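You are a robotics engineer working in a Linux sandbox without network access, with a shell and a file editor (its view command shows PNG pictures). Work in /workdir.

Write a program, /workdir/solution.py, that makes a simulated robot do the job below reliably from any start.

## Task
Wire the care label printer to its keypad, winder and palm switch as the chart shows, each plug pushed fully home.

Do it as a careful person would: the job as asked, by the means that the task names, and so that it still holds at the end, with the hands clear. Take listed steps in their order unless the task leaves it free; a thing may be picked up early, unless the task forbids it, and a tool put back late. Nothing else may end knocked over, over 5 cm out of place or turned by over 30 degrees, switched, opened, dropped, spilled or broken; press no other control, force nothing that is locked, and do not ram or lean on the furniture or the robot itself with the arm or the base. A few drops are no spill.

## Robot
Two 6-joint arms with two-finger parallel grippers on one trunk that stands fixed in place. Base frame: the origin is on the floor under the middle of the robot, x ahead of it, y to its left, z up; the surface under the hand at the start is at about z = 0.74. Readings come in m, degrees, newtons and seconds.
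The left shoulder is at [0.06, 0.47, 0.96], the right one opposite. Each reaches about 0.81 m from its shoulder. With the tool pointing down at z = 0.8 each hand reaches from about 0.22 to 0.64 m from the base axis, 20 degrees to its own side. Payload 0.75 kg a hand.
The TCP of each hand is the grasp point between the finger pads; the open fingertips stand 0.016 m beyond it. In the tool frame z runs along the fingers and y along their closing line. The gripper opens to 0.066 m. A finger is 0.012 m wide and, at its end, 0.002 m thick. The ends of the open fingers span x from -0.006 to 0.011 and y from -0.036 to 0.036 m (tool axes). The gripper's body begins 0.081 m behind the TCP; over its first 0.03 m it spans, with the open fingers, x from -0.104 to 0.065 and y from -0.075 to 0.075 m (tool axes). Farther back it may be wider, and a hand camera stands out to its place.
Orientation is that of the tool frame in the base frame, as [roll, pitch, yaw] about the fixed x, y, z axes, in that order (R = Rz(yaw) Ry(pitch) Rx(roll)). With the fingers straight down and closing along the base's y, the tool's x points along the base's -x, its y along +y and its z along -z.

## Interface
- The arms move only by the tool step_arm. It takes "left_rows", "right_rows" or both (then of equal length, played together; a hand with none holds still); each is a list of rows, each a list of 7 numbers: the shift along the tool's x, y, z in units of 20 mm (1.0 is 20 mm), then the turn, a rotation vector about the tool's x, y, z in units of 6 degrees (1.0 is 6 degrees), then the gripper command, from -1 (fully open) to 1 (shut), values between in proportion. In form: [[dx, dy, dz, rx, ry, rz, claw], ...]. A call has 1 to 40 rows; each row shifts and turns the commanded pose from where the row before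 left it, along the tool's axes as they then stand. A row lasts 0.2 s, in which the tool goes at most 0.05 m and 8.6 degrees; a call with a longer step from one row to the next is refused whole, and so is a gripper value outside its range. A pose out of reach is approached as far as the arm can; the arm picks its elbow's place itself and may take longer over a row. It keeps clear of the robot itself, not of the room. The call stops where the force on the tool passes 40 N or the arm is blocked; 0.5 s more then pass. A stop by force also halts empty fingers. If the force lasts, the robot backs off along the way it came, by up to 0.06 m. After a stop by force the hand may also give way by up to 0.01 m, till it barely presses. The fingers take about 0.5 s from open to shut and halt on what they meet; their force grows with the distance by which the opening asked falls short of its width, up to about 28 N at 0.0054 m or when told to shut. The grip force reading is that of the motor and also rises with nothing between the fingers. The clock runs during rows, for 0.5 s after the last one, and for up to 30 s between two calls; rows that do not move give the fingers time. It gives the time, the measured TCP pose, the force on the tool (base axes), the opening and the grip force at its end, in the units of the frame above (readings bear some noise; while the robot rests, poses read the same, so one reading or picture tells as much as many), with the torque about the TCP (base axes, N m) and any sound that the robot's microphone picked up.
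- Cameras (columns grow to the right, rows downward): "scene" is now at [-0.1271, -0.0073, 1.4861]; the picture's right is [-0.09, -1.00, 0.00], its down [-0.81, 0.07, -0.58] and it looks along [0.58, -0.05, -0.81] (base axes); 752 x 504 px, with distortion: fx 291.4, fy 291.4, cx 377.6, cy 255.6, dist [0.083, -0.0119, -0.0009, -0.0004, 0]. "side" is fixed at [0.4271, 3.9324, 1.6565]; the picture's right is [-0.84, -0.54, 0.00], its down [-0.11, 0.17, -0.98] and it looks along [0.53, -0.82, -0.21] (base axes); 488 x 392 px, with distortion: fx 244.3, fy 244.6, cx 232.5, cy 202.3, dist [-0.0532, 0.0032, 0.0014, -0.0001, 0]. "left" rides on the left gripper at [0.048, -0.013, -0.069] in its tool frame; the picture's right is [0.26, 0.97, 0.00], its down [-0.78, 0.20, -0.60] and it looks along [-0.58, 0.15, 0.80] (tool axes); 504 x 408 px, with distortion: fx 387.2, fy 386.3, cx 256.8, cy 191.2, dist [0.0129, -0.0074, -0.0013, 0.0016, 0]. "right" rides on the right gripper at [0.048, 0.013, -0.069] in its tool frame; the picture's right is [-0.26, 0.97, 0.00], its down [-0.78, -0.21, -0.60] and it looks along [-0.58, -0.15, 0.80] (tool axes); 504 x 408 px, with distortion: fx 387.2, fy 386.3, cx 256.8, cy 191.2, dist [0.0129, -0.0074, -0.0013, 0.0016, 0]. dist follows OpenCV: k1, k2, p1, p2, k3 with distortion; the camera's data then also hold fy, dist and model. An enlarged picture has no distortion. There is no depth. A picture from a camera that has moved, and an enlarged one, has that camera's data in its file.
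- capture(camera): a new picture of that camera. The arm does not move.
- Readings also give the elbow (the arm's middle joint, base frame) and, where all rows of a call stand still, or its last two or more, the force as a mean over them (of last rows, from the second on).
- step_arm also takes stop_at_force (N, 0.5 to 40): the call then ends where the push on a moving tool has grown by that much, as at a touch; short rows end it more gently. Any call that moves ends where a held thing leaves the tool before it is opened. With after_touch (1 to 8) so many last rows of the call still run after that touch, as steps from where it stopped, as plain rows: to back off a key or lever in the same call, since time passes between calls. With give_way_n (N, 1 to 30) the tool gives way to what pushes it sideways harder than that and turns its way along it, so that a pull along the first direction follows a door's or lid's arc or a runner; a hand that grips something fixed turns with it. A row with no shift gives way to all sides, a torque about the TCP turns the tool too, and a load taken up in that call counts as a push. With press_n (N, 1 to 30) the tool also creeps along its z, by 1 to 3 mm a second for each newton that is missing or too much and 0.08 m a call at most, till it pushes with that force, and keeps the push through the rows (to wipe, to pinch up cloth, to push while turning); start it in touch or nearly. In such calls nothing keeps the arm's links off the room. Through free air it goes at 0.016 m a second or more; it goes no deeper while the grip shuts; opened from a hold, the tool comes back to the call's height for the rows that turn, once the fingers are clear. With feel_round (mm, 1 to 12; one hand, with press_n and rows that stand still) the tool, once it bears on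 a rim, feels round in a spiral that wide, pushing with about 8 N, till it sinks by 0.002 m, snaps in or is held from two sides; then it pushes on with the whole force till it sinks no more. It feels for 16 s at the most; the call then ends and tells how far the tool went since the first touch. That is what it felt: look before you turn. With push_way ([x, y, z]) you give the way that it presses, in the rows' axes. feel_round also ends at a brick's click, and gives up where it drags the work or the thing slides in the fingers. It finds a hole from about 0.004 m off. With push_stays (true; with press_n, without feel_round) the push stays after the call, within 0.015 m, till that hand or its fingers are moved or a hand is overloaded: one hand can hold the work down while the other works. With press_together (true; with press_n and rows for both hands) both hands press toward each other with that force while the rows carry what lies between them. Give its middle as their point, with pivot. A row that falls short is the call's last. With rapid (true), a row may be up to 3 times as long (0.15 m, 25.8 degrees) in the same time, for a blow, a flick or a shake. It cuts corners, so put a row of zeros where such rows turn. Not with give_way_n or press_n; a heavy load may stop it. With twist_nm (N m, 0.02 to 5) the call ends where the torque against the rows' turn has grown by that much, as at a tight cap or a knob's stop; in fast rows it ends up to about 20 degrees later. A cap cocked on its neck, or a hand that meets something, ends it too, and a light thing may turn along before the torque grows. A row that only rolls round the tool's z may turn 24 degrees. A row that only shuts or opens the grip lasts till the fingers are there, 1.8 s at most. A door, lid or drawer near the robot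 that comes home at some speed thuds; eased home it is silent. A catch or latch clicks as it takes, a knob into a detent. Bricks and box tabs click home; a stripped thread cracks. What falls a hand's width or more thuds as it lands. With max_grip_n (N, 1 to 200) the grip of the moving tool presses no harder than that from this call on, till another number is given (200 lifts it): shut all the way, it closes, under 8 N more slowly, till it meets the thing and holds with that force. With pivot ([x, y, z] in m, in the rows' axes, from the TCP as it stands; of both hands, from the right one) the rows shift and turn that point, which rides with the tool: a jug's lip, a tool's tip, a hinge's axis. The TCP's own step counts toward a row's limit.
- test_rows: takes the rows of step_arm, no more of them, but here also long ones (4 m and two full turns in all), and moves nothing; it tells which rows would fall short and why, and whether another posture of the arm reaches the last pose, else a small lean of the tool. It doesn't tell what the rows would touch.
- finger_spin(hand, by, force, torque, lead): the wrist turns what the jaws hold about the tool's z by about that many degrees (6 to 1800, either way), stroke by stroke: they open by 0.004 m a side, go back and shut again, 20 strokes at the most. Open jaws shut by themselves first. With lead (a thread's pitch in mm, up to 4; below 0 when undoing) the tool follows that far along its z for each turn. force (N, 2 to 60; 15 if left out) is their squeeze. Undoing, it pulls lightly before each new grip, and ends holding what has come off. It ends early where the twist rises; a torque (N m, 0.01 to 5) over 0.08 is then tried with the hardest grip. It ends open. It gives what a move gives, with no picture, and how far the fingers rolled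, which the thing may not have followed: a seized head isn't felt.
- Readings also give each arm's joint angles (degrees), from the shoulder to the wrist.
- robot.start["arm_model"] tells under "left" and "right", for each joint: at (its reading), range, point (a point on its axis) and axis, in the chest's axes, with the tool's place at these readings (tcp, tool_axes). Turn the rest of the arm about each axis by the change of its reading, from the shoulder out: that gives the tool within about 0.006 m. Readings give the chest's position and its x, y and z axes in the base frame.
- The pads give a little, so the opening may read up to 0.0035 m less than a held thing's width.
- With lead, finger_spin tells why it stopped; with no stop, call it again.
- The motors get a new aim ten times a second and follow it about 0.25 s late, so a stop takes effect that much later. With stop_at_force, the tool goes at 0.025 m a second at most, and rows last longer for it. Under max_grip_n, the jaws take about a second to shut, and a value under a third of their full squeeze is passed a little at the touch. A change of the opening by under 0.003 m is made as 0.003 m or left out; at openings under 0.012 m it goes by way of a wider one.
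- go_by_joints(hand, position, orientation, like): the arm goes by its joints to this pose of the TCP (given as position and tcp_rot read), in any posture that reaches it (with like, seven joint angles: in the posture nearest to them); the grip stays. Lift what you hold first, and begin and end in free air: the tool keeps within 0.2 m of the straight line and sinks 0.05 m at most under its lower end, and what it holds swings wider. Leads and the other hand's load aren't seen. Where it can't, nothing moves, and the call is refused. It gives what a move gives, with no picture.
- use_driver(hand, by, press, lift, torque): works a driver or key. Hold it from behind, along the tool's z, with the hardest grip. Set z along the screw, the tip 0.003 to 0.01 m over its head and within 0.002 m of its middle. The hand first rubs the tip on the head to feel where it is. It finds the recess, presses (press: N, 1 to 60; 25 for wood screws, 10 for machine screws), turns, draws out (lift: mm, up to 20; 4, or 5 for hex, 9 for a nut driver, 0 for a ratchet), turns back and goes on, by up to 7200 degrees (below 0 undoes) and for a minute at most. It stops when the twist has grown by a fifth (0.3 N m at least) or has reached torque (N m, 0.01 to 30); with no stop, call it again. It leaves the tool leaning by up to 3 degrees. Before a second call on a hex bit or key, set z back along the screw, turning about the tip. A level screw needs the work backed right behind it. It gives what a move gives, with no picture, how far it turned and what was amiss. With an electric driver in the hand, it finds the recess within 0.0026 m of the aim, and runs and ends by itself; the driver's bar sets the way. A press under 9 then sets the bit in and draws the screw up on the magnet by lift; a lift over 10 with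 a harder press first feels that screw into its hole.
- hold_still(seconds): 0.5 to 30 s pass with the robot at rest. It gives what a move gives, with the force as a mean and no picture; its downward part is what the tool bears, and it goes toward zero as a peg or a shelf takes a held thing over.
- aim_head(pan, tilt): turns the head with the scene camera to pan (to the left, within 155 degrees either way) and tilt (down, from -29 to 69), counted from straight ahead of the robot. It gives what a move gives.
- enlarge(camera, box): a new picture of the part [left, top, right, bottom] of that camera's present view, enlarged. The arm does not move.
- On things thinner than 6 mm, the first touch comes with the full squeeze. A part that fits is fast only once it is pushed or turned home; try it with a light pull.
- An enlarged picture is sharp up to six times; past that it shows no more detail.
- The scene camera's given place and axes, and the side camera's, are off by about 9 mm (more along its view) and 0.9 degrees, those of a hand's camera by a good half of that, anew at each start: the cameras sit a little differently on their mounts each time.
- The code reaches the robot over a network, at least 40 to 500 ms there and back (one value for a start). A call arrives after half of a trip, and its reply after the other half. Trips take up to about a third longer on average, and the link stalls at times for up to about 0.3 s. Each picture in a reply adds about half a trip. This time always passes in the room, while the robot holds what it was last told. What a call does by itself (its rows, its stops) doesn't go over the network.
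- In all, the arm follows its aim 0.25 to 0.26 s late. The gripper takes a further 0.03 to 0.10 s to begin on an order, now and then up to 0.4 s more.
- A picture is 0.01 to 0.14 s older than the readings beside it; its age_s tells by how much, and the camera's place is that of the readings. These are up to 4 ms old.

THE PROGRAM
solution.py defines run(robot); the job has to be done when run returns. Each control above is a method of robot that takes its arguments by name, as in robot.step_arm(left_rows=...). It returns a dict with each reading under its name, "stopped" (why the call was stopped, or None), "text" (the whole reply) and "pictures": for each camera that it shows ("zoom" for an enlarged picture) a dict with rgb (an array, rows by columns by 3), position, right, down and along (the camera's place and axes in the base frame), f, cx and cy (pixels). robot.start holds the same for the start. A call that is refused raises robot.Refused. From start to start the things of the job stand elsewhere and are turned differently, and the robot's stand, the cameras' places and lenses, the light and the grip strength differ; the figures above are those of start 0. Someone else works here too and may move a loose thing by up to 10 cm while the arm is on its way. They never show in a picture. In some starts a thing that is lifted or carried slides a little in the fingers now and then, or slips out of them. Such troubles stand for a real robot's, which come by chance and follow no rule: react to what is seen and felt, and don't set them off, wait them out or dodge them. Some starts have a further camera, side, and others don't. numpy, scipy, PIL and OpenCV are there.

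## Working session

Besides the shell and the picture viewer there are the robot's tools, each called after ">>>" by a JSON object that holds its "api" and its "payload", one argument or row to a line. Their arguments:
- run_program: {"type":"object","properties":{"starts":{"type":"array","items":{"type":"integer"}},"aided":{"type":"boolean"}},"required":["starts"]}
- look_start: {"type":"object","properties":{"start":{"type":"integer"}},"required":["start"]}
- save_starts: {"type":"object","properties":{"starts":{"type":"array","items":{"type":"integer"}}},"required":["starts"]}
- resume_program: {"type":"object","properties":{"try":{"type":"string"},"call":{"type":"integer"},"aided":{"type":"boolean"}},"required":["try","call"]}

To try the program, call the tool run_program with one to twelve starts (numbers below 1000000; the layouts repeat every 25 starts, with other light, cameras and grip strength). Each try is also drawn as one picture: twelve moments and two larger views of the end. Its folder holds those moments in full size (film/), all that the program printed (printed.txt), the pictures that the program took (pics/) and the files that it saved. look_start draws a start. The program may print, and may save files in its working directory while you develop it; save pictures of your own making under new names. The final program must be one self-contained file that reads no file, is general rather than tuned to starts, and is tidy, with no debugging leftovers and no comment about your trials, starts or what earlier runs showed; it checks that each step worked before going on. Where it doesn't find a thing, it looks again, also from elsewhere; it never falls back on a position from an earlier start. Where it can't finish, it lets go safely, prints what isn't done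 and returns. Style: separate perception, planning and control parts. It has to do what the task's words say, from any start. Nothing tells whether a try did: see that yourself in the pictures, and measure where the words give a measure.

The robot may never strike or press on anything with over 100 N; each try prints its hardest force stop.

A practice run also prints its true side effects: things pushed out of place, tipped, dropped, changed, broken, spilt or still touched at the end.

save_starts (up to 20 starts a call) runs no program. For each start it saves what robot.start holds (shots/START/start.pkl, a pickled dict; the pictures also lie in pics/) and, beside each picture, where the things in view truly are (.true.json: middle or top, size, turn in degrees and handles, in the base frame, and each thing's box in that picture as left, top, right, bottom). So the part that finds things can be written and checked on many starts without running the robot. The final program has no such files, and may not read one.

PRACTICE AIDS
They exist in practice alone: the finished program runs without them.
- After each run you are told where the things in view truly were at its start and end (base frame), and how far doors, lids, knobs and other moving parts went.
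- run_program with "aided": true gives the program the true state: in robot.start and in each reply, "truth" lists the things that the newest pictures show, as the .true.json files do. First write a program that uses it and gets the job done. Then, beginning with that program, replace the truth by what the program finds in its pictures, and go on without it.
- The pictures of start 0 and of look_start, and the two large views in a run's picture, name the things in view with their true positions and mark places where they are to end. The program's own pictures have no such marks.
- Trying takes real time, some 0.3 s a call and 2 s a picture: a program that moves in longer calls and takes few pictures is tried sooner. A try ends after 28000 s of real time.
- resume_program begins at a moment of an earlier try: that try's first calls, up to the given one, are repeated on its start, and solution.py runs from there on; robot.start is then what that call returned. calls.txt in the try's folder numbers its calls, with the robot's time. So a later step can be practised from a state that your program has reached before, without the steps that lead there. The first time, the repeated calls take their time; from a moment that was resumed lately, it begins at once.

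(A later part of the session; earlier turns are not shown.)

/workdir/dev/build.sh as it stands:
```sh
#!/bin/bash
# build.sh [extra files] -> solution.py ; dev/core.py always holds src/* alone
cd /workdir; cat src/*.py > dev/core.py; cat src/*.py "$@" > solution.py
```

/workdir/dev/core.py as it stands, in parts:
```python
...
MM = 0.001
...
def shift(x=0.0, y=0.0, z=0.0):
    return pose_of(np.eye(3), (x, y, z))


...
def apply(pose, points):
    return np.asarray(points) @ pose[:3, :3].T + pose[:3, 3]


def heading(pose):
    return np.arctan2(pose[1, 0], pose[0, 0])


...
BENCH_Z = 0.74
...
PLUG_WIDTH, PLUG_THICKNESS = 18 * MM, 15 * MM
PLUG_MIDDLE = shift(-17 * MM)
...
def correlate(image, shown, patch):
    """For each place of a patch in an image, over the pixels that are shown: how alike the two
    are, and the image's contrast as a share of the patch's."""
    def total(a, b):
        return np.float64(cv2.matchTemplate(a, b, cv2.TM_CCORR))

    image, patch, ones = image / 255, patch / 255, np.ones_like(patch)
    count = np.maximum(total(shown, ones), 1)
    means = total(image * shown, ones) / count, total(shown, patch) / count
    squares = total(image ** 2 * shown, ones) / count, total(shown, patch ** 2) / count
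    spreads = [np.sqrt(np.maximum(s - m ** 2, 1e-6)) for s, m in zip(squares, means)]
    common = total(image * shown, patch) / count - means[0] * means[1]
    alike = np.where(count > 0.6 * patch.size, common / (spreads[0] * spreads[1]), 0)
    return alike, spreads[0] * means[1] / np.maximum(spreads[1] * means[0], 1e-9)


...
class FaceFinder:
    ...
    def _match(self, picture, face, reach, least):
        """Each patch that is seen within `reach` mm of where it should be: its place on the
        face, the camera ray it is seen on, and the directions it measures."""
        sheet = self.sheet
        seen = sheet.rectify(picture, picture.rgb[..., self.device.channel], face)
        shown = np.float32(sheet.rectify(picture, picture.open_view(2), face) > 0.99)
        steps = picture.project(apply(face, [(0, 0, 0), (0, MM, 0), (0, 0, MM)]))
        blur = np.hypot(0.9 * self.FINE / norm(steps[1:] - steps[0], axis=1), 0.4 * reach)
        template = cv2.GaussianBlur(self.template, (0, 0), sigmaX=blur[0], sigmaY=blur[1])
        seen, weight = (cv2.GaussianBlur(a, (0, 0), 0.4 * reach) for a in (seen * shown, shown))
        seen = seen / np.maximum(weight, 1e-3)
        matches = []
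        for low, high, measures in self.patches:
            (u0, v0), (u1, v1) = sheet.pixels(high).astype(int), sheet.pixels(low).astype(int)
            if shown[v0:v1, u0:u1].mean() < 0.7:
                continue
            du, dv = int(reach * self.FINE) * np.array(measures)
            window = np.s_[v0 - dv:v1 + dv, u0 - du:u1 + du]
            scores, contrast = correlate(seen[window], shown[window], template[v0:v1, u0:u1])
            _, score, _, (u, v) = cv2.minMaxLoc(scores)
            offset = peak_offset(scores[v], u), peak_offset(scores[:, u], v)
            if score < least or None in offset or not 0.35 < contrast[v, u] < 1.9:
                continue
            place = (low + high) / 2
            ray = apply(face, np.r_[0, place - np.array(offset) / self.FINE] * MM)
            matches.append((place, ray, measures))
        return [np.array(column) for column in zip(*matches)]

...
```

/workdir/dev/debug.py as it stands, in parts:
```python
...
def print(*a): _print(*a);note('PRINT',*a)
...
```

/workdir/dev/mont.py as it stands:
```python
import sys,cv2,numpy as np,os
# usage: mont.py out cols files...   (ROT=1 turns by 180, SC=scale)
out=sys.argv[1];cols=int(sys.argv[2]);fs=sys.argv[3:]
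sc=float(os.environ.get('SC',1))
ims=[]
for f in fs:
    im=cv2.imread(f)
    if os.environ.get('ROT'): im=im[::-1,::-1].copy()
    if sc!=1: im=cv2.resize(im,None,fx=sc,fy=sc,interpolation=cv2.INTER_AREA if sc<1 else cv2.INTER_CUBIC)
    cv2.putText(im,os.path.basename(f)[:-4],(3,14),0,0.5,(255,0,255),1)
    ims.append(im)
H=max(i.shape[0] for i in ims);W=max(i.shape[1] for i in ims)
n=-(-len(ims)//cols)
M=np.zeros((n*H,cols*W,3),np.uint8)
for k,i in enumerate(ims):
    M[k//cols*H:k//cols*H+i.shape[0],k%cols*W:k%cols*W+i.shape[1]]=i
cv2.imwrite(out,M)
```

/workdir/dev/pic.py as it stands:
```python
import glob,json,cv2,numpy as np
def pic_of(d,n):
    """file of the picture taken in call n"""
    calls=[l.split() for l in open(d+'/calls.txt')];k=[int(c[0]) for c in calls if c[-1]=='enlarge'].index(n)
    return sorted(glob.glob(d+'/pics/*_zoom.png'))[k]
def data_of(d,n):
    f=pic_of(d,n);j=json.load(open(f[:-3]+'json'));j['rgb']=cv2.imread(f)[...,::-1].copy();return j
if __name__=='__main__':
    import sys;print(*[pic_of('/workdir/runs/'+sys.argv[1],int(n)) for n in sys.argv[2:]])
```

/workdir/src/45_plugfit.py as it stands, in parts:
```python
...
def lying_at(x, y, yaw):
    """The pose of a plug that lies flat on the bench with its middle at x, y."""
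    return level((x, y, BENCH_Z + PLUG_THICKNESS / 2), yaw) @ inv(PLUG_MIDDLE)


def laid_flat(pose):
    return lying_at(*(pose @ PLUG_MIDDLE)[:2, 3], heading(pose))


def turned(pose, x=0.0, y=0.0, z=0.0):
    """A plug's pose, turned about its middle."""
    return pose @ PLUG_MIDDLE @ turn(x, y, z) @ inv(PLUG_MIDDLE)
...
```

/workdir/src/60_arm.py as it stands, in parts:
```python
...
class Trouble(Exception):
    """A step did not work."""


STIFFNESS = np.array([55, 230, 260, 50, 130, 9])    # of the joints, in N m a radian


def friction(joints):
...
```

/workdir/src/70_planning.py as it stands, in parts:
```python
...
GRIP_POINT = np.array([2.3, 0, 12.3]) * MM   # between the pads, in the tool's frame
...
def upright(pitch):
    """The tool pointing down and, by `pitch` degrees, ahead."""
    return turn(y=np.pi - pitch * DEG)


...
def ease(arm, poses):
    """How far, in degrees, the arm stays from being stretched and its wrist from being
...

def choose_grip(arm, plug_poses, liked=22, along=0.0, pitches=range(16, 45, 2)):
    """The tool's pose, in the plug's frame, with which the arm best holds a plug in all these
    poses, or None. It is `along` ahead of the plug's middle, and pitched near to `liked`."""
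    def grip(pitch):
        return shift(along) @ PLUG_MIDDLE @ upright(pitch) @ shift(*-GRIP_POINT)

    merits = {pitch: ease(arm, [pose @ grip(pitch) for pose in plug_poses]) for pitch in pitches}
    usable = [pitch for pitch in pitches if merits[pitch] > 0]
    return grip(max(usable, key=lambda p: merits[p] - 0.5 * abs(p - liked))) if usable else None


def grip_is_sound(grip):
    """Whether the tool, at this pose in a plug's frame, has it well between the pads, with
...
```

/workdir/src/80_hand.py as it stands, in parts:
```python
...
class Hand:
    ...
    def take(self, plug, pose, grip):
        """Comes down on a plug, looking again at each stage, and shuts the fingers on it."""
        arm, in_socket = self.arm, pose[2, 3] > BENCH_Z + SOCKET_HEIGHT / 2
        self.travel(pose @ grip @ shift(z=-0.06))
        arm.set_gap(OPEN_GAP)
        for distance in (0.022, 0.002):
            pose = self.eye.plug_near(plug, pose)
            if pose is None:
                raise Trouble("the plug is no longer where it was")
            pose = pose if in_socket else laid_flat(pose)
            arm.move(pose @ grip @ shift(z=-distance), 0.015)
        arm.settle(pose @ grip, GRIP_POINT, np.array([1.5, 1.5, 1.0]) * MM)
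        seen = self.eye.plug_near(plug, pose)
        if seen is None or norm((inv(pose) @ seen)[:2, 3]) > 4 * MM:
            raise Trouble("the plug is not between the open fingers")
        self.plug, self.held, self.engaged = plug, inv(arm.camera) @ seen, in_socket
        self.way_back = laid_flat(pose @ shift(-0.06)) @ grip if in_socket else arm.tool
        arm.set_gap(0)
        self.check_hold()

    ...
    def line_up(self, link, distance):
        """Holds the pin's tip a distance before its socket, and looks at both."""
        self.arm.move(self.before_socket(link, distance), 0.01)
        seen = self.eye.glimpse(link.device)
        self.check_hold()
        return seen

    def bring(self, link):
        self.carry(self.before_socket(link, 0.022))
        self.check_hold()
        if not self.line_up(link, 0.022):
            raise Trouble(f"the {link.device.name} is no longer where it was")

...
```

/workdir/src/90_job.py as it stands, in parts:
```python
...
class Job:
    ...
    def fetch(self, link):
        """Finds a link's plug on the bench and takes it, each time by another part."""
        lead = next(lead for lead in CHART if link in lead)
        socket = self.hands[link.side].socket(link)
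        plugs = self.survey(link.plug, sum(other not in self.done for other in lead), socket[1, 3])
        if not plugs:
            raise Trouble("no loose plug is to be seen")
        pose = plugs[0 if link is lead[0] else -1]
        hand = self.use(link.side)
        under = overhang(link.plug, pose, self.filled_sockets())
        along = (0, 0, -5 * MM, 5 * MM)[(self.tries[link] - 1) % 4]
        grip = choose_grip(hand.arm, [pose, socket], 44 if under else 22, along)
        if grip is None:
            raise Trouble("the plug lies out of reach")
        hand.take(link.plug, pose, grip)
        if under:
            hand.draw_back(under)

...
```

```bash
cd /workdir && python - <<'E'
def sub(p,a,b):
    s=open(p).read();assert s.count(a)==1,(p,a,s.count(a));open(p,'w').write(s.replace(a,b))
sub('src/45_plugfit.py','''def laid_flat(pose):
    return lying_at(*(pose @ PLUG_MIDDLE)[:2, 3], heading(pose))
''','''def laid_flat(pose):
    """A loose plug's pose made level, and put on the bench unless a cord under it lifts it."""
    x, y, z = (pose @ PLUG_MIDDLE)[:3, 3]
    lift = max(z - BENCH_Z - PLUG_THICKNESS / 2 - MM, 0)
    return shift(z=lift) @ lying_at(x, y, heading(pose))
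''')
sub('src/80_hand.py','''        self.way_back = laid_flat(pose @ shift(-0.06)) @ grip if in_socket else arm.tool
''','''        before = lying_at(*apply(pose, (-0.075, 0, 0))[:2], heading(pose))
        self.way_back = before @ grip if in_socket else arm.tool
''')
sub('src/80_hand.py','''        if not self.line_up(link, 0.022):
''','''        if not any(self.line_up(link, distance) for distance in (0.022, 0.014)):
''')
sub('src/70_planning.py','''def choose_grip(arm, plug_poses, liked=22, along=0.0, pitches=range(16, 45, 2)):
    """The tool's pose, in the plug's frame, with which the arm best holds a plug in all these
    poses, or None. It is `along` ahead of the plug's middle, and pitched near to `liked`."""
    def grip(pitch):
        return shift(along) @ PLUG_MIDDLE @ upright(pitch) @ shift(*-GRIP_POINT)

    merits = {pitch: ease(arm, [pose @ grip(pitch) for pose in plug_poses]) for pitch in pitches}
    usable = [pitch for pitch in pitches if merits[pitch] > 0]
    return grip(max(usable, key=lambda p: merits[p] - 0.5 * abs(p - liked))) if usable else None
''','''def choose_grip(arm, plug_poses, liked=22, along=0.0, pitches=range(16, 45, 2)):
    """The tool's pose, in the plug's frame, with which the arm best holds a plug in all these
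    poses. It is `along` ahead of the plug's middle, and pitched near to `liked`."""
    def grip(pitch):
        return shift(along) @ PLUG_MIDDLE @ upright(pitch) @ shift(*-GRIP_POINT)

    merits = {pitch: ease(arm, [pose @ grip(pitch) for pose in plug_poses]) for pitch in pitches}
    usable = [pitch for pitch in pitches if merits[pitch] > 0]
    if not usable:
        raise OutOfReach(f"the plug is out of the {arm.side} hand's reach")
    return grip(max(usable, key=lambda pitch: merits[pitch] - 0.5 * abs(pitch - liked)))
''')
sub('src/60_arm.py','''    """A step did not work."""
''','''    """A step did not work."""


class OutOfReach(Trouble):
    """No grip suits the arm."""
''')
sub('src/90_job.py','''        grip = choose_grip(hand.arm, [pose, socket], 44 if under else 22, along)
        if grip is None:
            raise Trouble("the plug lies out of reach")
        hand.take(link.plug, pose, grip)
''','''        hand.take(link.plug, pose, choose_grip(hand.arm, [pose, socket], 44 if under else 22, along))
''')
E
dev/build.sh dev/debug.py; python -c "import solution"
```

```text
(no output)
```

>>> {"api": "run_program", "payload": {
  "starts": [33,38,26,27,29,30,31,32],
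  "aided": true
}}

```text
start 33: the program ran to its end; ended at 608 s after 330 calls; force stops 0; side effects: none; picture: runs/030_start33/film.png
truly, at the start (base frame, m): black lead middle [0.301, 0.04, 0.743]; black plug middle [0.375, 0.146, 0.747], turned -81.0 degrees; black plug middle [0.403, -0.037, 0.747], turned -81.0 degrees; blue lead middle [0.242, -0.186, 0.744]; blue plug middle [0.338, -0.111, 0.747], turned -91.0 degrees; blue plug middle [0.331, -0.27, 0.748], turned -94.0 degrees; red lead middle [0.291, -0.329, 0.743]; red plug middle [0.389, -0.16, 0.747], turned -80.0 degrees; label winder middle [0.557, -0.376, 0.807], turned -93.0 degrees; palm switch middle [0.424, -0.484, 0.77], turned -80.0 degrees; label keypad middle [0.555, 0.07, 0.782], turned -91.0 degrees; care label printer middle [0.568, -0.151, 0.82], turned -82.0 degrees
truly, at the end (base frame, m): black lead middle [0.389, -0.012, 0.77]; black plug middle [0.476, 0.072, 0.785], turned -92.0 degrees; black plug middle [0.481, -0.088, 0.785], turned -82.0 degrees; blue lead middle [0.406, -0.302, 0.772]; blue plug middle [0.512, -0.235, 0.785], turned -82.0 degrees; blue plug middle [0.489, -0.372, 0.785], turned -93.0 degrees; red lead middle [0.353, -0.318, 0.752]; red plug middle [0.502, -0.161, 0.785], turned -82.0 degrees; palm switch middle [0.424, -0.484, 0.77], turned -80.0 degrees; label winder middle [0.557, -0.376, 0.807], turned -93.0 degrees; care label printer middle [0.569, -0.152, 0.82], turned -82.0 degrees; label keypad middle [0.555, 0.07, 0.782], turned -91.0 degrees
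done: black plug in OUT of the keypad
done: black plug in DATA of the printer
done: blue plug in WINDER of the printer
done: blue plug in IN of the winder
done: red plug in SWITCH of the printer

start 38: the program ran to its end; ended at 525 s after 310 calls; force stops 0; side effects: none; picture: runs/030_start38/film.png
truly, at the start (base frame, m): black lead middle [0.295, 0.026, 0.743]; black plug middle [0.418, 0.064, 0.747], turned -119.0 degrees; black plug middle [0.328, -0.098, 0.747], turned -119.0 degrees; blue lead middle [0.288, -0.266, 0.743]; blue plug middle [0.401, -0.218, 0.747], turned -108.0 degrees; blue plug middle [0.352, -0.371, 0.747], turned -108.0 degrees; red lead middle [0.273, -0.313, 0.743]; red plug middle [0.384, -0.152, 0.747], turned -85.0 degrees; palm switch middle [0.393, -0.478, 0.77], turned -85.0 degrees; label winder middle [0.578, -0.378, 0.807], turned -88.0 degrees; care label printer middle [0.566, -0.164, 0.82], turned -98.0 degrees; label keypad middle [0.583, 0.099, 0.782], turned -61.0 degrees
truly, at the end (base frame, m): black lead middle [0.415, -0.016, 0.763]; black plug middle [0.514, 0.06, 0.785], turned -60.0 degrees; black plug middle [0.499, -0.079, 0.785], turned -98.0 degrees; blue lead middle [0.409, -0.304, 0.775]; blue plug middle [0.488, -0.229, 0.785], turned -98.0 degrees; blue plug middle [0.511, -0.381, 0.785], turned -88.0 degrees; red lead middle [0.345, -0.298, 0.752]; red plug middle [0.499, -0.154, 0.785], turned -98.0 degrees; palm switch middle [0.393, -0.478, 0.77], turned -85.0 degrees; label winder middle [0.579, -0.378, 0.807], turned -88.0 degrees; care label printer middle [0.566, -0.164, 0.82], turned -98.0 degrees; label keypad middle [0.583, 0.099, 0.782], turned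 -61.0 degrees
done: black plug in DATA of the printer
done: black plug in OUT of the keypad
done: blue plug in WINDER of the printer
done: blue plug in IN of the winder
done: red plug in SWITCH of the printer

start 26: the program ran to its end; ended at 528 s after 327 calls; force stops 0; side effects: none; picture: runs/030_start26/film.png
truly, at the start (base frame, m): black lead middle [0.351, 0.072, 0.743]; black plug middle [0.423, 0.178, 0.747], turned -80.0 degrees; black plug middle [0.455, -0.004, 0.747], turned -80.0 degrees; blue lead middle [0.358, -0.283, 0.743]; blue plug middle [0.441, -0.195, 0.747], turned -84.0 degrees; blue plug middle [0.457, -0.354, 0.747], turned -84.0 degrees; red lead middle [0.329, -0.295, 0.743]; red plug middle [0.434, -0.131, 0.747], turned -83.0 degrees; palm switch middle [0.454, -0.456, 0.77], turned -83.0 degrees; label winder middle [0.58, -0.387, 0.807], turned -88.0 degrees; label keypad middle [0.566, 0.081, 0.782], turned -96.0 degrees; care label printer middle [0.586, -0.145, 0.82], turned -85.0 degrees; wiring chart middle [0.773, -0.18, 0.935], turned -89.0 degrees
truly, at the end (base frame, m): black lead middle [0.406, 0.004, 0.768]; black plug middle [0.488, 0.089, 0.785], turned -96.0 degrees; black plug middle [0.501, -0.078, 0.785], turned -85.0 degrees; blue lead middle [0.427, -0.311, 0.774]; blue plug middle [0.525, -0.226, 0.785], turned -85.0 degrees; blue plug middle [0.512, -0.39, 0.785], turned -88.0 degrees; red lead middle [0.369, -0.295, 0.752]; red plug middle [0.518, -0.151, 0.785], turned -85.0 degrees; palm switch middle [0.454, -0.456, 0.77], turned -83.0 degrees; label winder middle [0.58, -0.387, 0.807], turned -88.0 degrees; care label printer middle [0.586, -0.145, 0.82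], turned -85.0 degrees; label keypad middle [0.566, 0.081, 0.782], turned -96.0 degrees
done: black plug in OUT of the keypad
done: black plug in DATA of the printer
done: blue plug in WINDER of the printer
done: blue plug in IN of the winder
done: red plug in SWITCH of the printer

start 27: the program ran to its end; ended at 478 s after 332 calls; force stops 0; side effects: none; picture: runs/030_start27/film.png
truly, at the start (base frame, m): black lead middle [0.337, 0.033, 0.743]; black plug middle [0.39, 0.151, 0.747], turned -70.0 degrees; black plug middle [0.453, -0.023, 0.747], turned -70.0 degrees; blue lead middle [0.302, -0.283, 0.743]; blue plug middle [0.402, -0.215, 0.747], turned -98.0 degrees; blue plug middle [0.385, -0.376, 0.747], turned -99.0 degrees; red lead middle [0.298, -0.317, 0.743]; red plug middle [0.409, -0.152, 0.747], turned -78.0 degrees; label keypad middle [0.587, 0.09, 0.782], turned -84.0 degrees; care label printer middle [0.559, -0.152, 0.82], turned -90.0 degrees; palm switch middle [0.423, -0.477, 0.77], turned -84.0 degrees; label winder middle [0.583, -0.357, 0.807], turned -94.0 degrees
truly, at the end (base frame, m): black lead middle [0.404, 0.004, 0.766]; black plug middle [0.509, 0.082, 0.784], turned -84.0 degrees; black plug middle [0.48, -0.076, 0.785], turned -90.0 degrees; blue lead middle [0.407, -0.292, 0.773]; blue plug middle [0.49, -0.226, 0.785], turned -90.0 degrees; blue plug middle [0.515, -0.353, 0.785], turned -93.0 degrees; red lead middle [0.348, -0.302, 0.752]; red plug middle [0.491, -0.151, 0.785], turned -91.0 degrees; palm switch middle [0.423, -0.477, 0.77], turned -84.0 degrees; label winder middle [0.583, -0.357, 0.807], turned -94.0 degrees; care label printer middle [0.559, -0.152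, 0.82], turned -90.0 degrees; label keypad middle [0.587, 0.09, 0.782], turned -84.0 degrees
done: black plug in OUT of the keypad
done: black plug in DATA of the printer
done: blue plug in WINDER of the printer
done: blue plug in IN of the winder
done: red plug in SWITCH of the printer

start 29: the program ran to its end; ended at 632 s after 329 calls; force stops 0; side effects: none; picture: runs/030_start29/film.png
truly, at the start (base frame, m): black lead middle [0.243, -0.046, 0.743]; black plug middle [0.325, 0.053, 0.747], turned -86.0 degrees; black plug middle [0.339, -0.132, 0.747], turned -86.0 degrees; blue lead middle [0.335, -0.261, 0.743]; blue plug middle [0.436, -0.231, 0.747], turned -124.0 degrees; blue plug middle [0.398, -0.376, 0.747], turned -118.0 degrees; red lead middle [0.328, -0.312, 0.743]; red plug middle [0.425, -0.144, 0.747], turned -78.0 degrees; palm switch middle [0.462, -0.467, 0.77], turned -80.0 degrees; label keypad middle [0.566, 0.074, 0.782], turned -76.0 degrees; label winder middle [0.592, -0.358, 0.807], turned -85.0 degrees; care label printer middle [0.56, -0.15, 0.82], turned -90.0 degrees
truly, at the end (base frame, m): black lead middle [0.392, -0.016, 0.763]; black plug middle [0.49, 0.056, 0.785], turned -76.0 degrees; black plug middle [0.481, -0.075, 0.784], turned -90.0 degrees; blue lead middle [0.415, -0.302, 0.774]; blue plug middle [0.492, -0.225, 0.785], turned -90.0 degrees; blue plug middle [0.525, -0.363, 0.785], turned -86.0 degrees; red lead middle [0.365, -0.304, 0.752]; red plug middle [0.492, -0.15, 0.785], turned -90.0 degrees; palm switch middle [0.462, -0.467, 0.77], turned -80.0 degrees; label winder middle [0.592, -0.358, 0.807], turned -85.0 degrees; care label printer middle [0.56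, -0.15, 0.82], turned -90.0 degrees; label keypad middle [0.566, 0.074, 0.782], turned -76.0 degrees
done: black plug in DATA of the printer
done: black plug in OUT of the keypad
done: blue plug in WINDER of the printer
done: blue plug in IN of the winder
done: red plug in SWITCH of the printer

start 30: the program ran to its end; ended at 584 s after 321 calls; force stops 0; side effects: none; picture: runs/030_start30/film.png
truly, at the start (base frame, m): black lead middle [0.325, 0.076, 0.743]; black plug middle [0.412, 0.171, 0.747], turned -88.0 degrees; black plug middle [0.417, -0.014, 0.747], turned -88.0 degrees; blue lead middle [0.312, -0.284, 0.744]; blue plug middle [0.416, -0.221, 0.747], turned -101.0 degrees; blue plug middle [0.391, -0.379, 0.748], turned -102.0 degrees; red lead middle [0.313, -0.291, 0.744]; red plug middle [0.419, -0.127, 0.747], turned -79.0 degrees; label winder middle [0.581, -0.388, 0.807], turned -92.0 degrees; palm switch middle [0.437, -0.452, 0.77], turned -83.0 degrees; care label printer middle [0.587, -0.16, 0.82], turned -99.0 degrees; label keypad middle [0.608, 0.094, 0.782], turned -80.0 degrees; wiring chart middle [0.789, -0.15, 0.935], turned -90.0 degrees
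truly, at the end (base frame, m): black lead middle [0.434, 0.005, 0.763]; black plug middle [0.531, 0.081, 0.785], turned -80.0 degrees; black plug middle [0.522, -0.073, 0.784], turned -99.0 degrees; blue lead middle [0.422, -0.298, 0.772]; blue plug middle [0.508, -0.223, 0.785], turned -99.0 degrees; blue plug middle [0.514, -0.386, 0.785], turned -92.0 degrees; red lead middle [0.389, -0.286, 0.761]; red plug middle [0.52, -0.149, 0.785], turned -100.0 degrees; palm switch middle [0.437, -0.452, 0.77], turned -83.0 degrees; label winder middle [0.582, -0.388, 0.807], turned -92.0 degrees; care label printer middle [0.587, -0.16, 0.82], turned -99.0 degrees; label keypad middle [0.608, 0.094, 0.782], turned -80.0 degrees
done: black plug in OUT of the keypad
done: black plug in DATA of the printer
done: blue plug in WINDER of the printer
done: blue plug in IN of the winder
done: red plug in SWITCH of the printer

start 31: the program ran to its end; ended at 867 s after 482 calls; force stops 0; side effects: none; picture: runs/030_start31/film.png
truly, at the start (base frame, m): black lead middle [0.334, 0.016, 0.743]; black plug middle [0.376, 0.138, 0.747], turned -65.0 degrees; black plug middle [0.454, -0.03, 0.747], turned -65.0 degrees; blue lead middle [0.329, -0.296, 0.743]; blue plug middle [0.421, -0.216, 0.747], turned -90.0 degrees; blue plug middle [0.421, -0.376, 0.747], turned -90.0 degrees; red lead middle [0.276, -0.287, 0.743]; red plug middle [0.398, -0.135, 0.747], turned -89.0 degrees; label keypad middle [0.575, 0.073, 0.782], turned -84.0 degrees; palm switch middle [0.384, -0.461, 0.77], turned -89.0 degrees; care label printer middle [0.56, -0.15, 0.82], turned -90.0 degrees; label winder middle [0.589, -0.382, 0.807], turned -90.0 degrees
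truly, at the end (base frame, m): black lead middle [0.396, -0.006, 0.764]; black plug middle [0.496, 0.065, 0.784], turned -85.0 degrees; black plug middle [0.482, -0.075, 0.785], turned -90.0 degrees; blue lead middle [0.415, -0.308, 0.775]; blue plug middle [0.492, -0.225, 0.785], turned -90.0 degrees; blue plug middle [0.521, -0.382, 0.785], turned -90.0 degrees; red lead middle [0.328, -0.287, 0.752]; red plug middle [0.492, -0.15, 0.785], turned -90.0 degrees; palm switch middle [0.384, -0.461, 0.77], turned -89.0 degrees; label winder middle [0.589, -0.382, 0.807], turned -90.0 degrees; care label printer middle [0.56, -0.15, 0.82], turned -90.0 degrees; label keypad middle [0.575, 0.073, 0.782], turned -85.0 degrees
black plug in OUT of the keypad: the keypad is no longer where it was
black plug in OUT of the keypad: the keypad is no longer where it was
black plug in OUT of the keypad: the keypad is no longer where it was
black plug in OUT of the keypad: the keypad is no longer where it was
done: black plug in OUT of the keypad
done: black plug in DATA of the printer
done: blue plug in WINDER of the printer
done: blue plug in IN of the winder
done: red plug in SWITCH of the printer

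start 32: the program ran to its end; ended at 534 s after 342 calls; force stops 0; side effects: none; picture: runs/030_start32/film.png
truly, at the start (base frame, m): black lead middle [0.358, 0.142, 0.743]; black plug middle [0.48, 0.183, 0.747], turned -118.0 degrees; black plug middle [0.394, 0.019, 0.747], turned -118.0 degrees; blue lead middle [0.364, -0.245, 0.743]; blue plug middle [0.451, -0.158, 0.747], turned -86.0 degrees; blue plug middle [0.462, -0.318, 0.747], turned -86.0 degrees; red lead middle [0.344, -0.266, 0.743]; red plug middle [0.457, -0.107, 0.747], turned -85.0 degrees; palm switch middle [0.461, -0.433, 0.77], turned -85.0 degrees; care label printer middle [0.609, -0.11, 0.82], turned -94.0 degrees; label winder middle [0.616, -0.352, 0.807], turned -104.0 degrees; label keypad middle [0.631, 0.132, 0.782], turned -86.0 degrees
truly, at the end (base frame, m): black lead middle [0.452, 0.051, 0.765]; black plug middle [0.552, 0.127, 0.784], turned -86.0 degrees; black plug middle [0.535, -0.031, 0.785], turned -94.0 degrees; blue lead middle [0.451, -0.249, 0.773]; blue plug middle [0.536, -0.181, 0.785], turned -94.0 degrees; blue plug middle [0.551, -0.336, 0.785], turned -105.0 degrees; red lead middle [0.396, -0.254, 0.752]; red plug middle [0.541, -0.106, 0.785], turned -94.0 degrees; palm switch middle [0.461, -0.433, 0.77], turned -85.0 degrees; label winder middle [0.616, -0.352, 0.807], turned -104.0 degrees; care label printer middle [0.609, -0.11, 0.82], turned -94.0 degrees; label keypad middle [0.631, 0.132, 0.782], turned -86.0 degrees
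done: black plug in OUT of the keypad
done: black plug in DATA of the printer
done: blue plug in WINDER of the printer
done: blue plug in IN of the winder
done: red plug in SWITCH of the printer
```

```bash
cd /workdir && python dev/sumlog.py 030 | grep -v '^ INSP'; grep -n "face keypad 2" runs/030_start31/log.txt
```

```text
== 030_start26
48 OUT: poke(-0.4,-2.5,-0.7) F2.0@76(-0.1,-3.,1.2) poke(0.5,-0.4,0.4) F9.5*@88(8.2,1.1,0.5)>8.9 INSP(-0.1,0.2,0.3,p-0.4)
102 DATA: poke(0.4,-0.1,-1.6) F12.5*@140(9.1,0.,-0.2)>9.3 share0.84@148 INSP(-0.4,-0.2,0.4,p-0.5)
153 WINDER: poke(1.6,0.5,-0.8) F12.5*@195(30.6,1.,0.9)>30.7 INSP(-0.,0.2,0.4,p0.3)
208 IN: poke(3.3,0.3,0.7) F9.5*@243(30.,-0.1,0.7)>30.9 INSP(0.2,0.1,0.4,p-0.1)
257 SWITCH: poke(3.2,0.3,0.4) F12.5*@295(30.8,1.4,1.1)>30.7 INSP(0.1,0.,0.3,p0.3)
 ['327', '527.8']
== 030_start27
49 OUT: poke(-0.3,-2.3,-0.3) F2.0@80(-0.3,-3.6,0.9) settle7 poke(-0.,-1.1,-0.4) F9.5*@99(7.7,0.,-0.3)>8.5 INSP(-0.6,0.1,0.3,p-0.8)
113 DATA: poke(0.3,1.6,0.) F9.5*@144(9.3,-0.4,0.2)>9.4 share0.79@152 INSP(0.8,-0.9,-0.4,p-0.1)
157 WINDER: poke(2.8,-0.2,0.4) F11.0*@196(29.9,0.7,0.3)>31. INSP(0.4,0.2,0.1,p0.3)
209 IN: poke(1.8,-0.7,-1.) F11.0*@250(31.,-0.2,0.6)>31.3 INSP(-0.2,0.,0.4,p0.)
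263 SWITCH: poke(2.4,0.1,-0.1) F9.5*@300(30.1,0.4,0.5)>30.5 INSP(0.2,0.2,0.1,p0.2)
 share0.76@320 INSP(0.7,-0.6,-0.1,p-0.2)
 share0.83@325 INSP(0.8,-0.5,-0.3,p0.1)
 ['332', '477.5']
== 030_start29
49 DATA: poke(0.3,1.3,-0.1) F11.0*@88(8.,0.9,0.3)>8.7 INSP(-0.2,-0.3,0.2,p-0.3)
102 OUT: poke(0.5,-1.4,-0.4) F9.5*@136(9.5,0.1,-0.5)>9.5 share0.83@144 INSP(-0.1,0.5,0.,p-0.2)
150 WINDER: share0.83@161 poke(2.8,0.3,-0.1) F11.0*@190(30.2,1.8,1.2)>31.7 INSP(0.6,0.3,0.2,p0.3)
203 IN: poke(0.2,-0.9,-2.3) F11.0*@243(31.6,0.9,0.4)>31.6 INSP(0.4,0.2,0.3,p0.1)
257 SWITCH: poke(2.2,0.3,-0.4) F9.5*@296(31.8,1.,0.8)>32. INSP(0.6,0.2,0.3,p0.2)
 ['329', '631.5']
== 030_start30
50 OUT: poke(-0.3,-1.3,0.2) F11.0*@86(9.,0.8,0.1)>9.1 INSP(-0.1,0.1,0.7,p-0.7)
100 DATA: poke(-0.3,2.1,-1.) F11.0*@133(8.2,0.2,-0.8)>8.5 INSP(-1.,-0.,0.5,p-1.)
146 WINDER: poke(2.2,0.5,0.2) F11.0*@186(29.8,0.9,1.1)>30.9 INSP(0.8,0.1,0.1,p0.1)
199 IN: poke(1.3,0.6,-0.6) F12.5*@240(30.7,0.7,0.4)>30.8 INSP(-0.3,0.1,0.4,p-0.)
253 SWITCH: poke(1.8,1.5,0.3) F11.0*@289(31.,0.7,0.6)>31.1 INSP(0.5,0.2,0.2,p0.)
 share0.8@314 INSP(0.9,-0.3,-0.2,p-0.2)
 ['321', '584.2']
== 030_start31
50 OUT: noglimpse noglimpse !!the keypad is no longer where it was@87
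91 OUT: noglimpse noglimpse !!the keypad is no longer where it was@128
132 OUT: noglimpse noglimpse !!the keypad is no longer where it was@168
173 DATA: poke(1.1,0.6,0.1) F8.0*@212(9.3,-0.4,0.9)>9.5 INSP(0.5,-0.3,-0.1,p-0.)
225 WINDER: poke(2.7,0.4,0.4) F11.0*@264(32.3,0.6,0.6)>32.6 INSP(0.8,0.2,0.1,p0.1)
277 IN: share0.84@291 poke(1.7,1.2,-1.) F11.0*@317(30.8,0.5,0.5)>32. INSP(0.4,0.1,0.3,p0.1)
330 SWITCH: poke(2.1,0.7,-0.5) F11.0*@367(32.,0.2,0.5)>32.1 INSP(0.4,0.2,0.2,p-0.)
381 OUT: noglimpse noglimpse !!the keypad is no longer where it was@413
417 OUT: share0.82@434 noglimpse poke(0.8,-0.7,-1.4) F11.0*@451(8.9,0.4,-0.4)>9.2 INSP(-0.6,0.2,0.3,p-0.8)
 share0.82@465 INSP(1.,-0.5,-0.3,p-0.1)
 ['482', '867.1']
== 030_start32
45 OUT: poke(-0.2,-1.2,0.1) F12.5*@78(8.2,-0.,0.2)>8.5 INSP(-0.3,0.2,0.5,p-1.)
93 DATA: settle8 poke(0.3,1.1,0.2) F8.0*@135(7.3,0.2,0.1)>9. INSP(0.2,0.2,0.3,p-0.4)
149 WINDER: settle10 poke(1.8,0.1,0.5) F11.0*@196(31.2,0.9,0.9)>31.1 INSP(0.1,0.2,0.2,p0.2)
209 IN: poke(0.7,-0.4,-1.3) F12.5*@251(31.2,0.5,1.3)>31.3 INSP(0.1,0.2,0.5,p-0.2)
264 SWITCH: poke(1.1,1.7,-0.6) F11.0*@310(30.9,0.7,1.3)>31.8 INSP(0.2,0.1,0.3,p0.2)
 ['342', '534.4']
== 030_start33
50 OUT: poke(0.4,-1.1,0.5) F9.5*@87(12.8,0.4,1.7)>12.8 INSP(0.2,0.4,0.3,p0.3)
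101 DATA: poke(0.9,1.2,0.1) F11.0*@137(10.1,-0.2,-0.3)>10.1 INSP(0.9,-0.2,0.2,p0.2)
150 WINDER: poke(2.6,0.6,0.3) F14.0*@191(32.5,-0.1,0.7)>32.5 INSP(0.8,0.2,0.3,p0.4)
204 IN: poke(1.7,0.5,-0.7) F11.0*@243(31.3,-0.,-0.1)>31.2 INSP(0.3,0.1,0.5,p-0.)
256 SWITCH: poke(1.1,-1.2,-1.2) F12.5*@298(31.5,-0.,0.5)>31.6 INSP(0.7,0.1,0.2,p0.3)
 ['330', '607.8']
== 030_start38
44 DATA: poke(0.5,0.9,-0.) F9.5*@76(8.7,-1.,-0.)>9. share0.77@84 INSP(0.1,-0.5,-0.1,p-0.4)
90 OUT: share0.84@99 poke(-0.,-0.1,-3.2) F11.0*@123(9.3,-0.7,1.3)>9.2 INSP(0.3,0.2,0.4,p0.1)
138 WINDER: poke(2.3,0.1,-0.5) F11.0*@176(29.3,0.,0.7)>31. share0.82@184 INSP(0.9,-0.1,-0.,p0.3)
189 IN: poke(1.8,0.7,-0.5) F12.5*@227(31.,-0.,0.8)>31.3 INSP(0.3,0.1,0.4,p-0.2)
240 SWITCH: poke(2.5,-0.1,-0.2) F9.5*@278(31.,-0.9,0.4)>31.6 INSP(-0.1,-0.,0.1,p0.3)
 share0.83@291 INSP(0.3,-0.2,0.2,p-0.4)
 ['310', '525.1']
27:74 144.9 face keypad 2 None None
29:77 147.7 face keypad 2 None None
43:115 219.3 face keypad 2 None None
45:118 222.0 face keypad 2 None None
59:155 292.8 face keypad 2 None None
61:158 295.6 face keypad 2 None None
209:400 725.5 face keypad 2 None None
211:403 728.2 face keypad 2 None None
224:436 784.5 face keypad 2 None None
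226:439 787.2 face keypad 2 3 [-0.8 -0.2  0.   0.1 -0.2 -0.3]
228:442 789.9 face keypad 2 2 [ 0.  -0.1  0.  -0.1 -0.2 -0. ]
```

```bash
cd /workdir && ROT=1 python dev/mont.py v/a.png 3 $(python dev/pic.py 030_start31 49 74 77 400 436 439); sed -n 1,32p runs/030_start31/log.txt
```

```text
6 10.8 fingers 0.98 [-3.6  7.4  6.9 -0.  -0.2 -0.1]
8 14.9 face keypad 5 10 [ 7.1  0.7 -4.9  1.3 -0.1  5. ]
10 18.0 face keypad 3 10 [ 0.4  0.6  0.3 -0.  -0.2  0. ]
12 21.4 face keypad 3 10 [ 0.4 -0.7  0.2 -0.3 -0.2 -0.3]
19 36.1 fingers 1.0 [-2.4 -1.9  2.5  0.2 -0.2  0. ]
21 39.9 face winder 5 9 [ 1.4  1.2  0.3 -0.4 -1.4  2.2]
23 43.2 face winder 3 9 [ 0.8 -1.6 -1.1  0.1 -0.2  0.1]
26 48.0 face winder 3 9 [ 0.1  0.   0.8 -0.1 -0.  -0. ]
29 54.3 face printer 5 20 [ 1.6  1.1 -0.  -0.1  0.   0.1]
31 57.4 face printer 3 15 [ 0.5 -0.2  0.7 -0.  -0.2 -0.1]
34 62.4 face printer 3 14 [-0.5 -0.  -0.4 -0.   0.   0.1]
38 72.4 found 1.0 [395.5 145.2 746.4  -0.4   1.   24.8]
41 81.8 found 1.0 [462.8 -20.8 746.3  -0.1   1.2  24.4]
43 85.1 found 1.0 [ 422.4 -215.1  745.2   -1.2   -0.2   -0.4]
45 88.5 found 1.0 [ 423.2 -374.8  745.2   -1.2   -0.6   -0.4]
49 97.6 face keypad 3 10 [-0.   0.1  0.1 -0.   0.   0.1]
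50 97.6 plug 0.0 [0. 0. 0. 0. 0. 0.]
50 97.6 plug 0.2 [ 4.1 -2.9 -1.4  0.8 -0.1  1.4]
50 97.6 inspect black plug in OUT of the keypad None
53 103.8 found 1.0 [395.7 144.6 746.4  -0.5   0.8  24.7]
56 113.2 found 1.0 [462.6 -20.8 746.7   0.    1.1  24.3]
61 126.5 plug 0.97 [ 0.2  0.6  0.1 -1.1  0.4 -0. ]
63 129.2 plug 1.0 [-0.8 -1.3  2.4 -1.2  0.3  0.2]
67 134.0 plug 0.99 [ 0.2  1.7 -0.8 -0.7  0.4  0. ]
69 136.4 plug 0.97 [ 0.9 -1.4  0.  -0.3 -1.7 -1.3]
72 142.3 plug 0.96 [-0.2  0.   0.1  0.1  0.   0.2]
74 144.9 face keypad 2 None None
75 144.9 plug 1.0 [-0.4 -0.1  0.2 -0.   0.6  0.2]
77 147.7 face keypad 2 None None
78 147.7 plug 1.0 [ 0.1  0.1 -0.1 -0.  -0.   0.1]
87 167.5 PRINT black plug in OUT of the keypad: the keypad is no longer where it was
90 171.4 face keypad 3 10 [ 0.   0.2  0.2 -0.   0.1  0. ]
```

View /workdir/v/a.png

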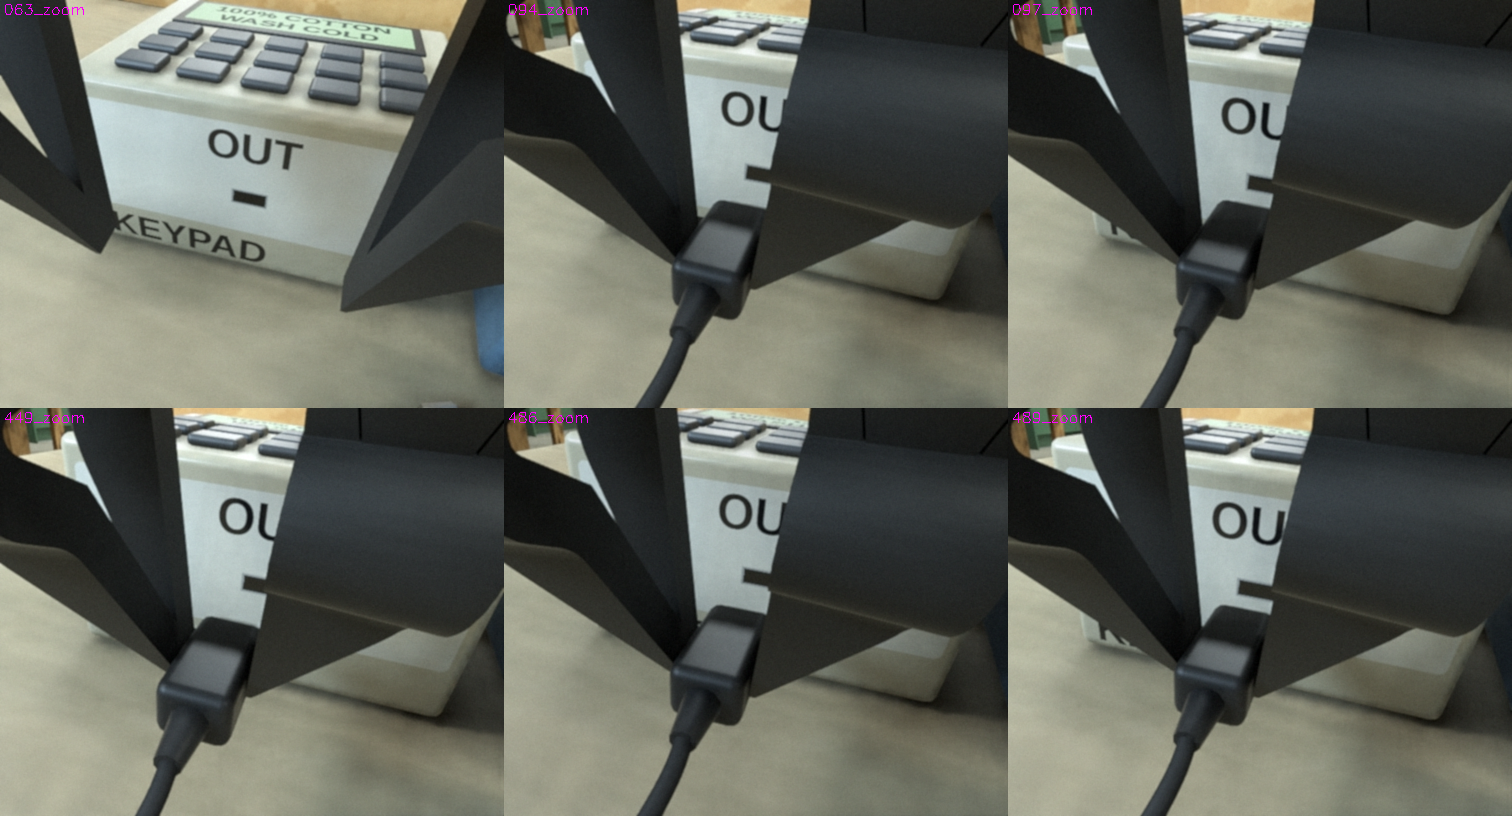

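```bash
cd /workdir && cat > dev/t_poke.py <<'E'
import sys,glob,numpy as np
np.set_printoptions(precision=1, suppress=True, linewidth=220,floatmode='fixed',sign=' ')
for runs in sys.argv[1:]:
  R={}
  for d in sum([glob.glob(f'runs/{a}*') for a in runs.split(',')],[]):
    first=False
    for l in open(d+'/log.txt'):
        w=l.replace('[',' ').replace(']',' ').split()
        if len(w)<3: continue
        if w[2]=='inspect': lab=w[6];first=True
        if w[2]=='settle': s=np.array(w[4:7],float)
        if w[2]=='poke' and first: p=np.array(w[3:6],float);R.setdefault(lab,[]).append(np.r_[s,p-s]);first=False
  for k,v in sorted(R.items()): v=np.array(v);print(runs,k.ljust(7),len(v),v.mean(0),v.std(0))
E
python dev/t_poke.py 026,028 029,030
python - <<'E'
def sub(p,a,b):
    s=open(p).read();assert s.count(a)==1,(p,a,s.count(a));open(p,'w').write(s.replace(a,b))
sub('src/30_faces.py','mean() < 0.7:','mean() < 0.5:')
sub('src/30_faces.py','count > 0.6 * patch.size','count > 0.4 * patch.size')
E
cp dev/core.py dev/core_old.py; dev/build.sh dev/debug.py;  OMP_NUM_THREADS=1 python dev/t_glimpse.py 026 028 029 030;python dev/t_face2.py 028 029 030| tail -5
```

```text
026,028 DATA    12 [-2.5 -0.0  0.1  3.1 -1.5 -1.4] [ 0.7  0.6  1.0  0.6  2.5  3.4]
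026,028 IN      11 [-2.3  0.1 -0.1  3.9 -0.8 -0.4] [ 0.4  0.5  0.4  1.6  1.7  1.3]
026,028 OUT     10 [-2.6 -0.4 -0.0  3.0  0.7 -0.4] [ 0.6  0.5  0.5  0.9  1.4  1.5]
026,028 SWITCH  12 [-2.5 -0.0 -0.2  3.9  0.0 -0.4] [ 0.4  0.4  0.4  1.3  2.5  2.1]
026,028 WINDER  11 [-2.7  0.1 -0.3  4.7 -0.3  0.2] [ 0.5  0.3  0.3  1.1  0.6  0.8]
029,030 DATA    14 [-2.2 -0.1 -0.0  2.6  1.1 -0.5] [ 0.6  0.5  0.4  0.9  0.7  1.0]
029,030 IN      13 [-2.6  0.2  0.0  4.4 -0.0 -0.7] [ 0.7  0.4  0.5  1.2  0.6  1.0]
029,030 OUT     14 [-2.5 -0.1 -0.1  2.7 -0.8 -0.5] [ 0.6  0.3  0.5  0.8  0.9  1.2]
029,030 SWITCH  14 [-2.4 -0.0  0.1  4.2  0.5 -0.6] [ 0.7  0.4  0.5  0.9  0.9  0.8]
029,030 WINDER  14 [-2.6  0.0 -0.0  4.9  0.5  0.0] [ 0.5  0.5  0.4  0.8  0.5  0.6]
028_start10 261 winder (3, array([ 1.5, -0.1, -0.3])) (3, array([ 1.5, -0.1, -0.3]))
029_start8 286 winder (0, array([ nan,  nan,  nan])) (2, array([ 1.3,  0.2, -0.2]))
030_start31 115 keypad (0, array([ nan,  nan,  nan])) (0, array([ nan,  nan,  nan]))
030_start31 118 keypad (0, array([ nan,  nan,  nan])) (0, array([ nan,  nan,  nan]))
030_start31 155 keypad (0, array([ nan,  nan,  nan])) (0, array([ nan,  nan,  nan]))
030_start31 400 keypad (0, array([ nan,  nan,  nan])) (0, array([ nan,  nan,  nan]))
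0 keypad 66 9 [ 2.7 -0.0  0.0 -0.0  0.1] [ 1.2  0.2  0.1  0.1  0.0]
0 printer 162 0 [ 4.5 -0.0 -0.0 -0.0  0.1] [ 0.9  0.2  0.1  0.1  0.0]
0 winder 55 3 [ 2.7  0.1  0.0 -0.0  0.1] [ 0.8  0.3  0.1  0.1  0.0]
1 keypad 66 4 [ 3.3 -0.0  0.0 -0.0  0.1] [ 1.1  0.2  0.1  0.1  0.0]
1 printer 162 0 [ 4.7 -0.0 -0.0 -0.0  0.1] [ 0.8  0.2  0.1  0.1  0.0]
1 winder 55 0 [ 2.9  0.2  0.0 -0.0  0.1] [ 0.4  0.3  0.1  0.1  0.0]
DATA 33 [-0.0 -0.2  0.2 -0.0 -0.4 -0.1  8.8] [ 0.6  0.2  0.2  1.5  0.4  0.4  0.5]
IN 31 [ 0.0  0.1  0.6  2.0 -0.3  0.0  9.8] [ 0.3  0.1  0.2  0.8  0.3  0.2  0.1]
OUT 30 [-0.2  0.1  0.4 -1.2 -0.4 -0.2  9.2] [ 0.4  0.2  0.2  0.8  0.5  0.2  0.4]
SWITCH 22 [ 0.4  0.2  0.2  1.5  0.2  0.1  9.8] [ 0.2  0.1  0.1  0.7  0.2  0.2  0.1]
WINDER 34 [ 0.4  0.2  0.2  1.1  0.2  0.1  9.6] [ 0.3  0.2  0.2  1.8  0.2  0.3  0.6]
```

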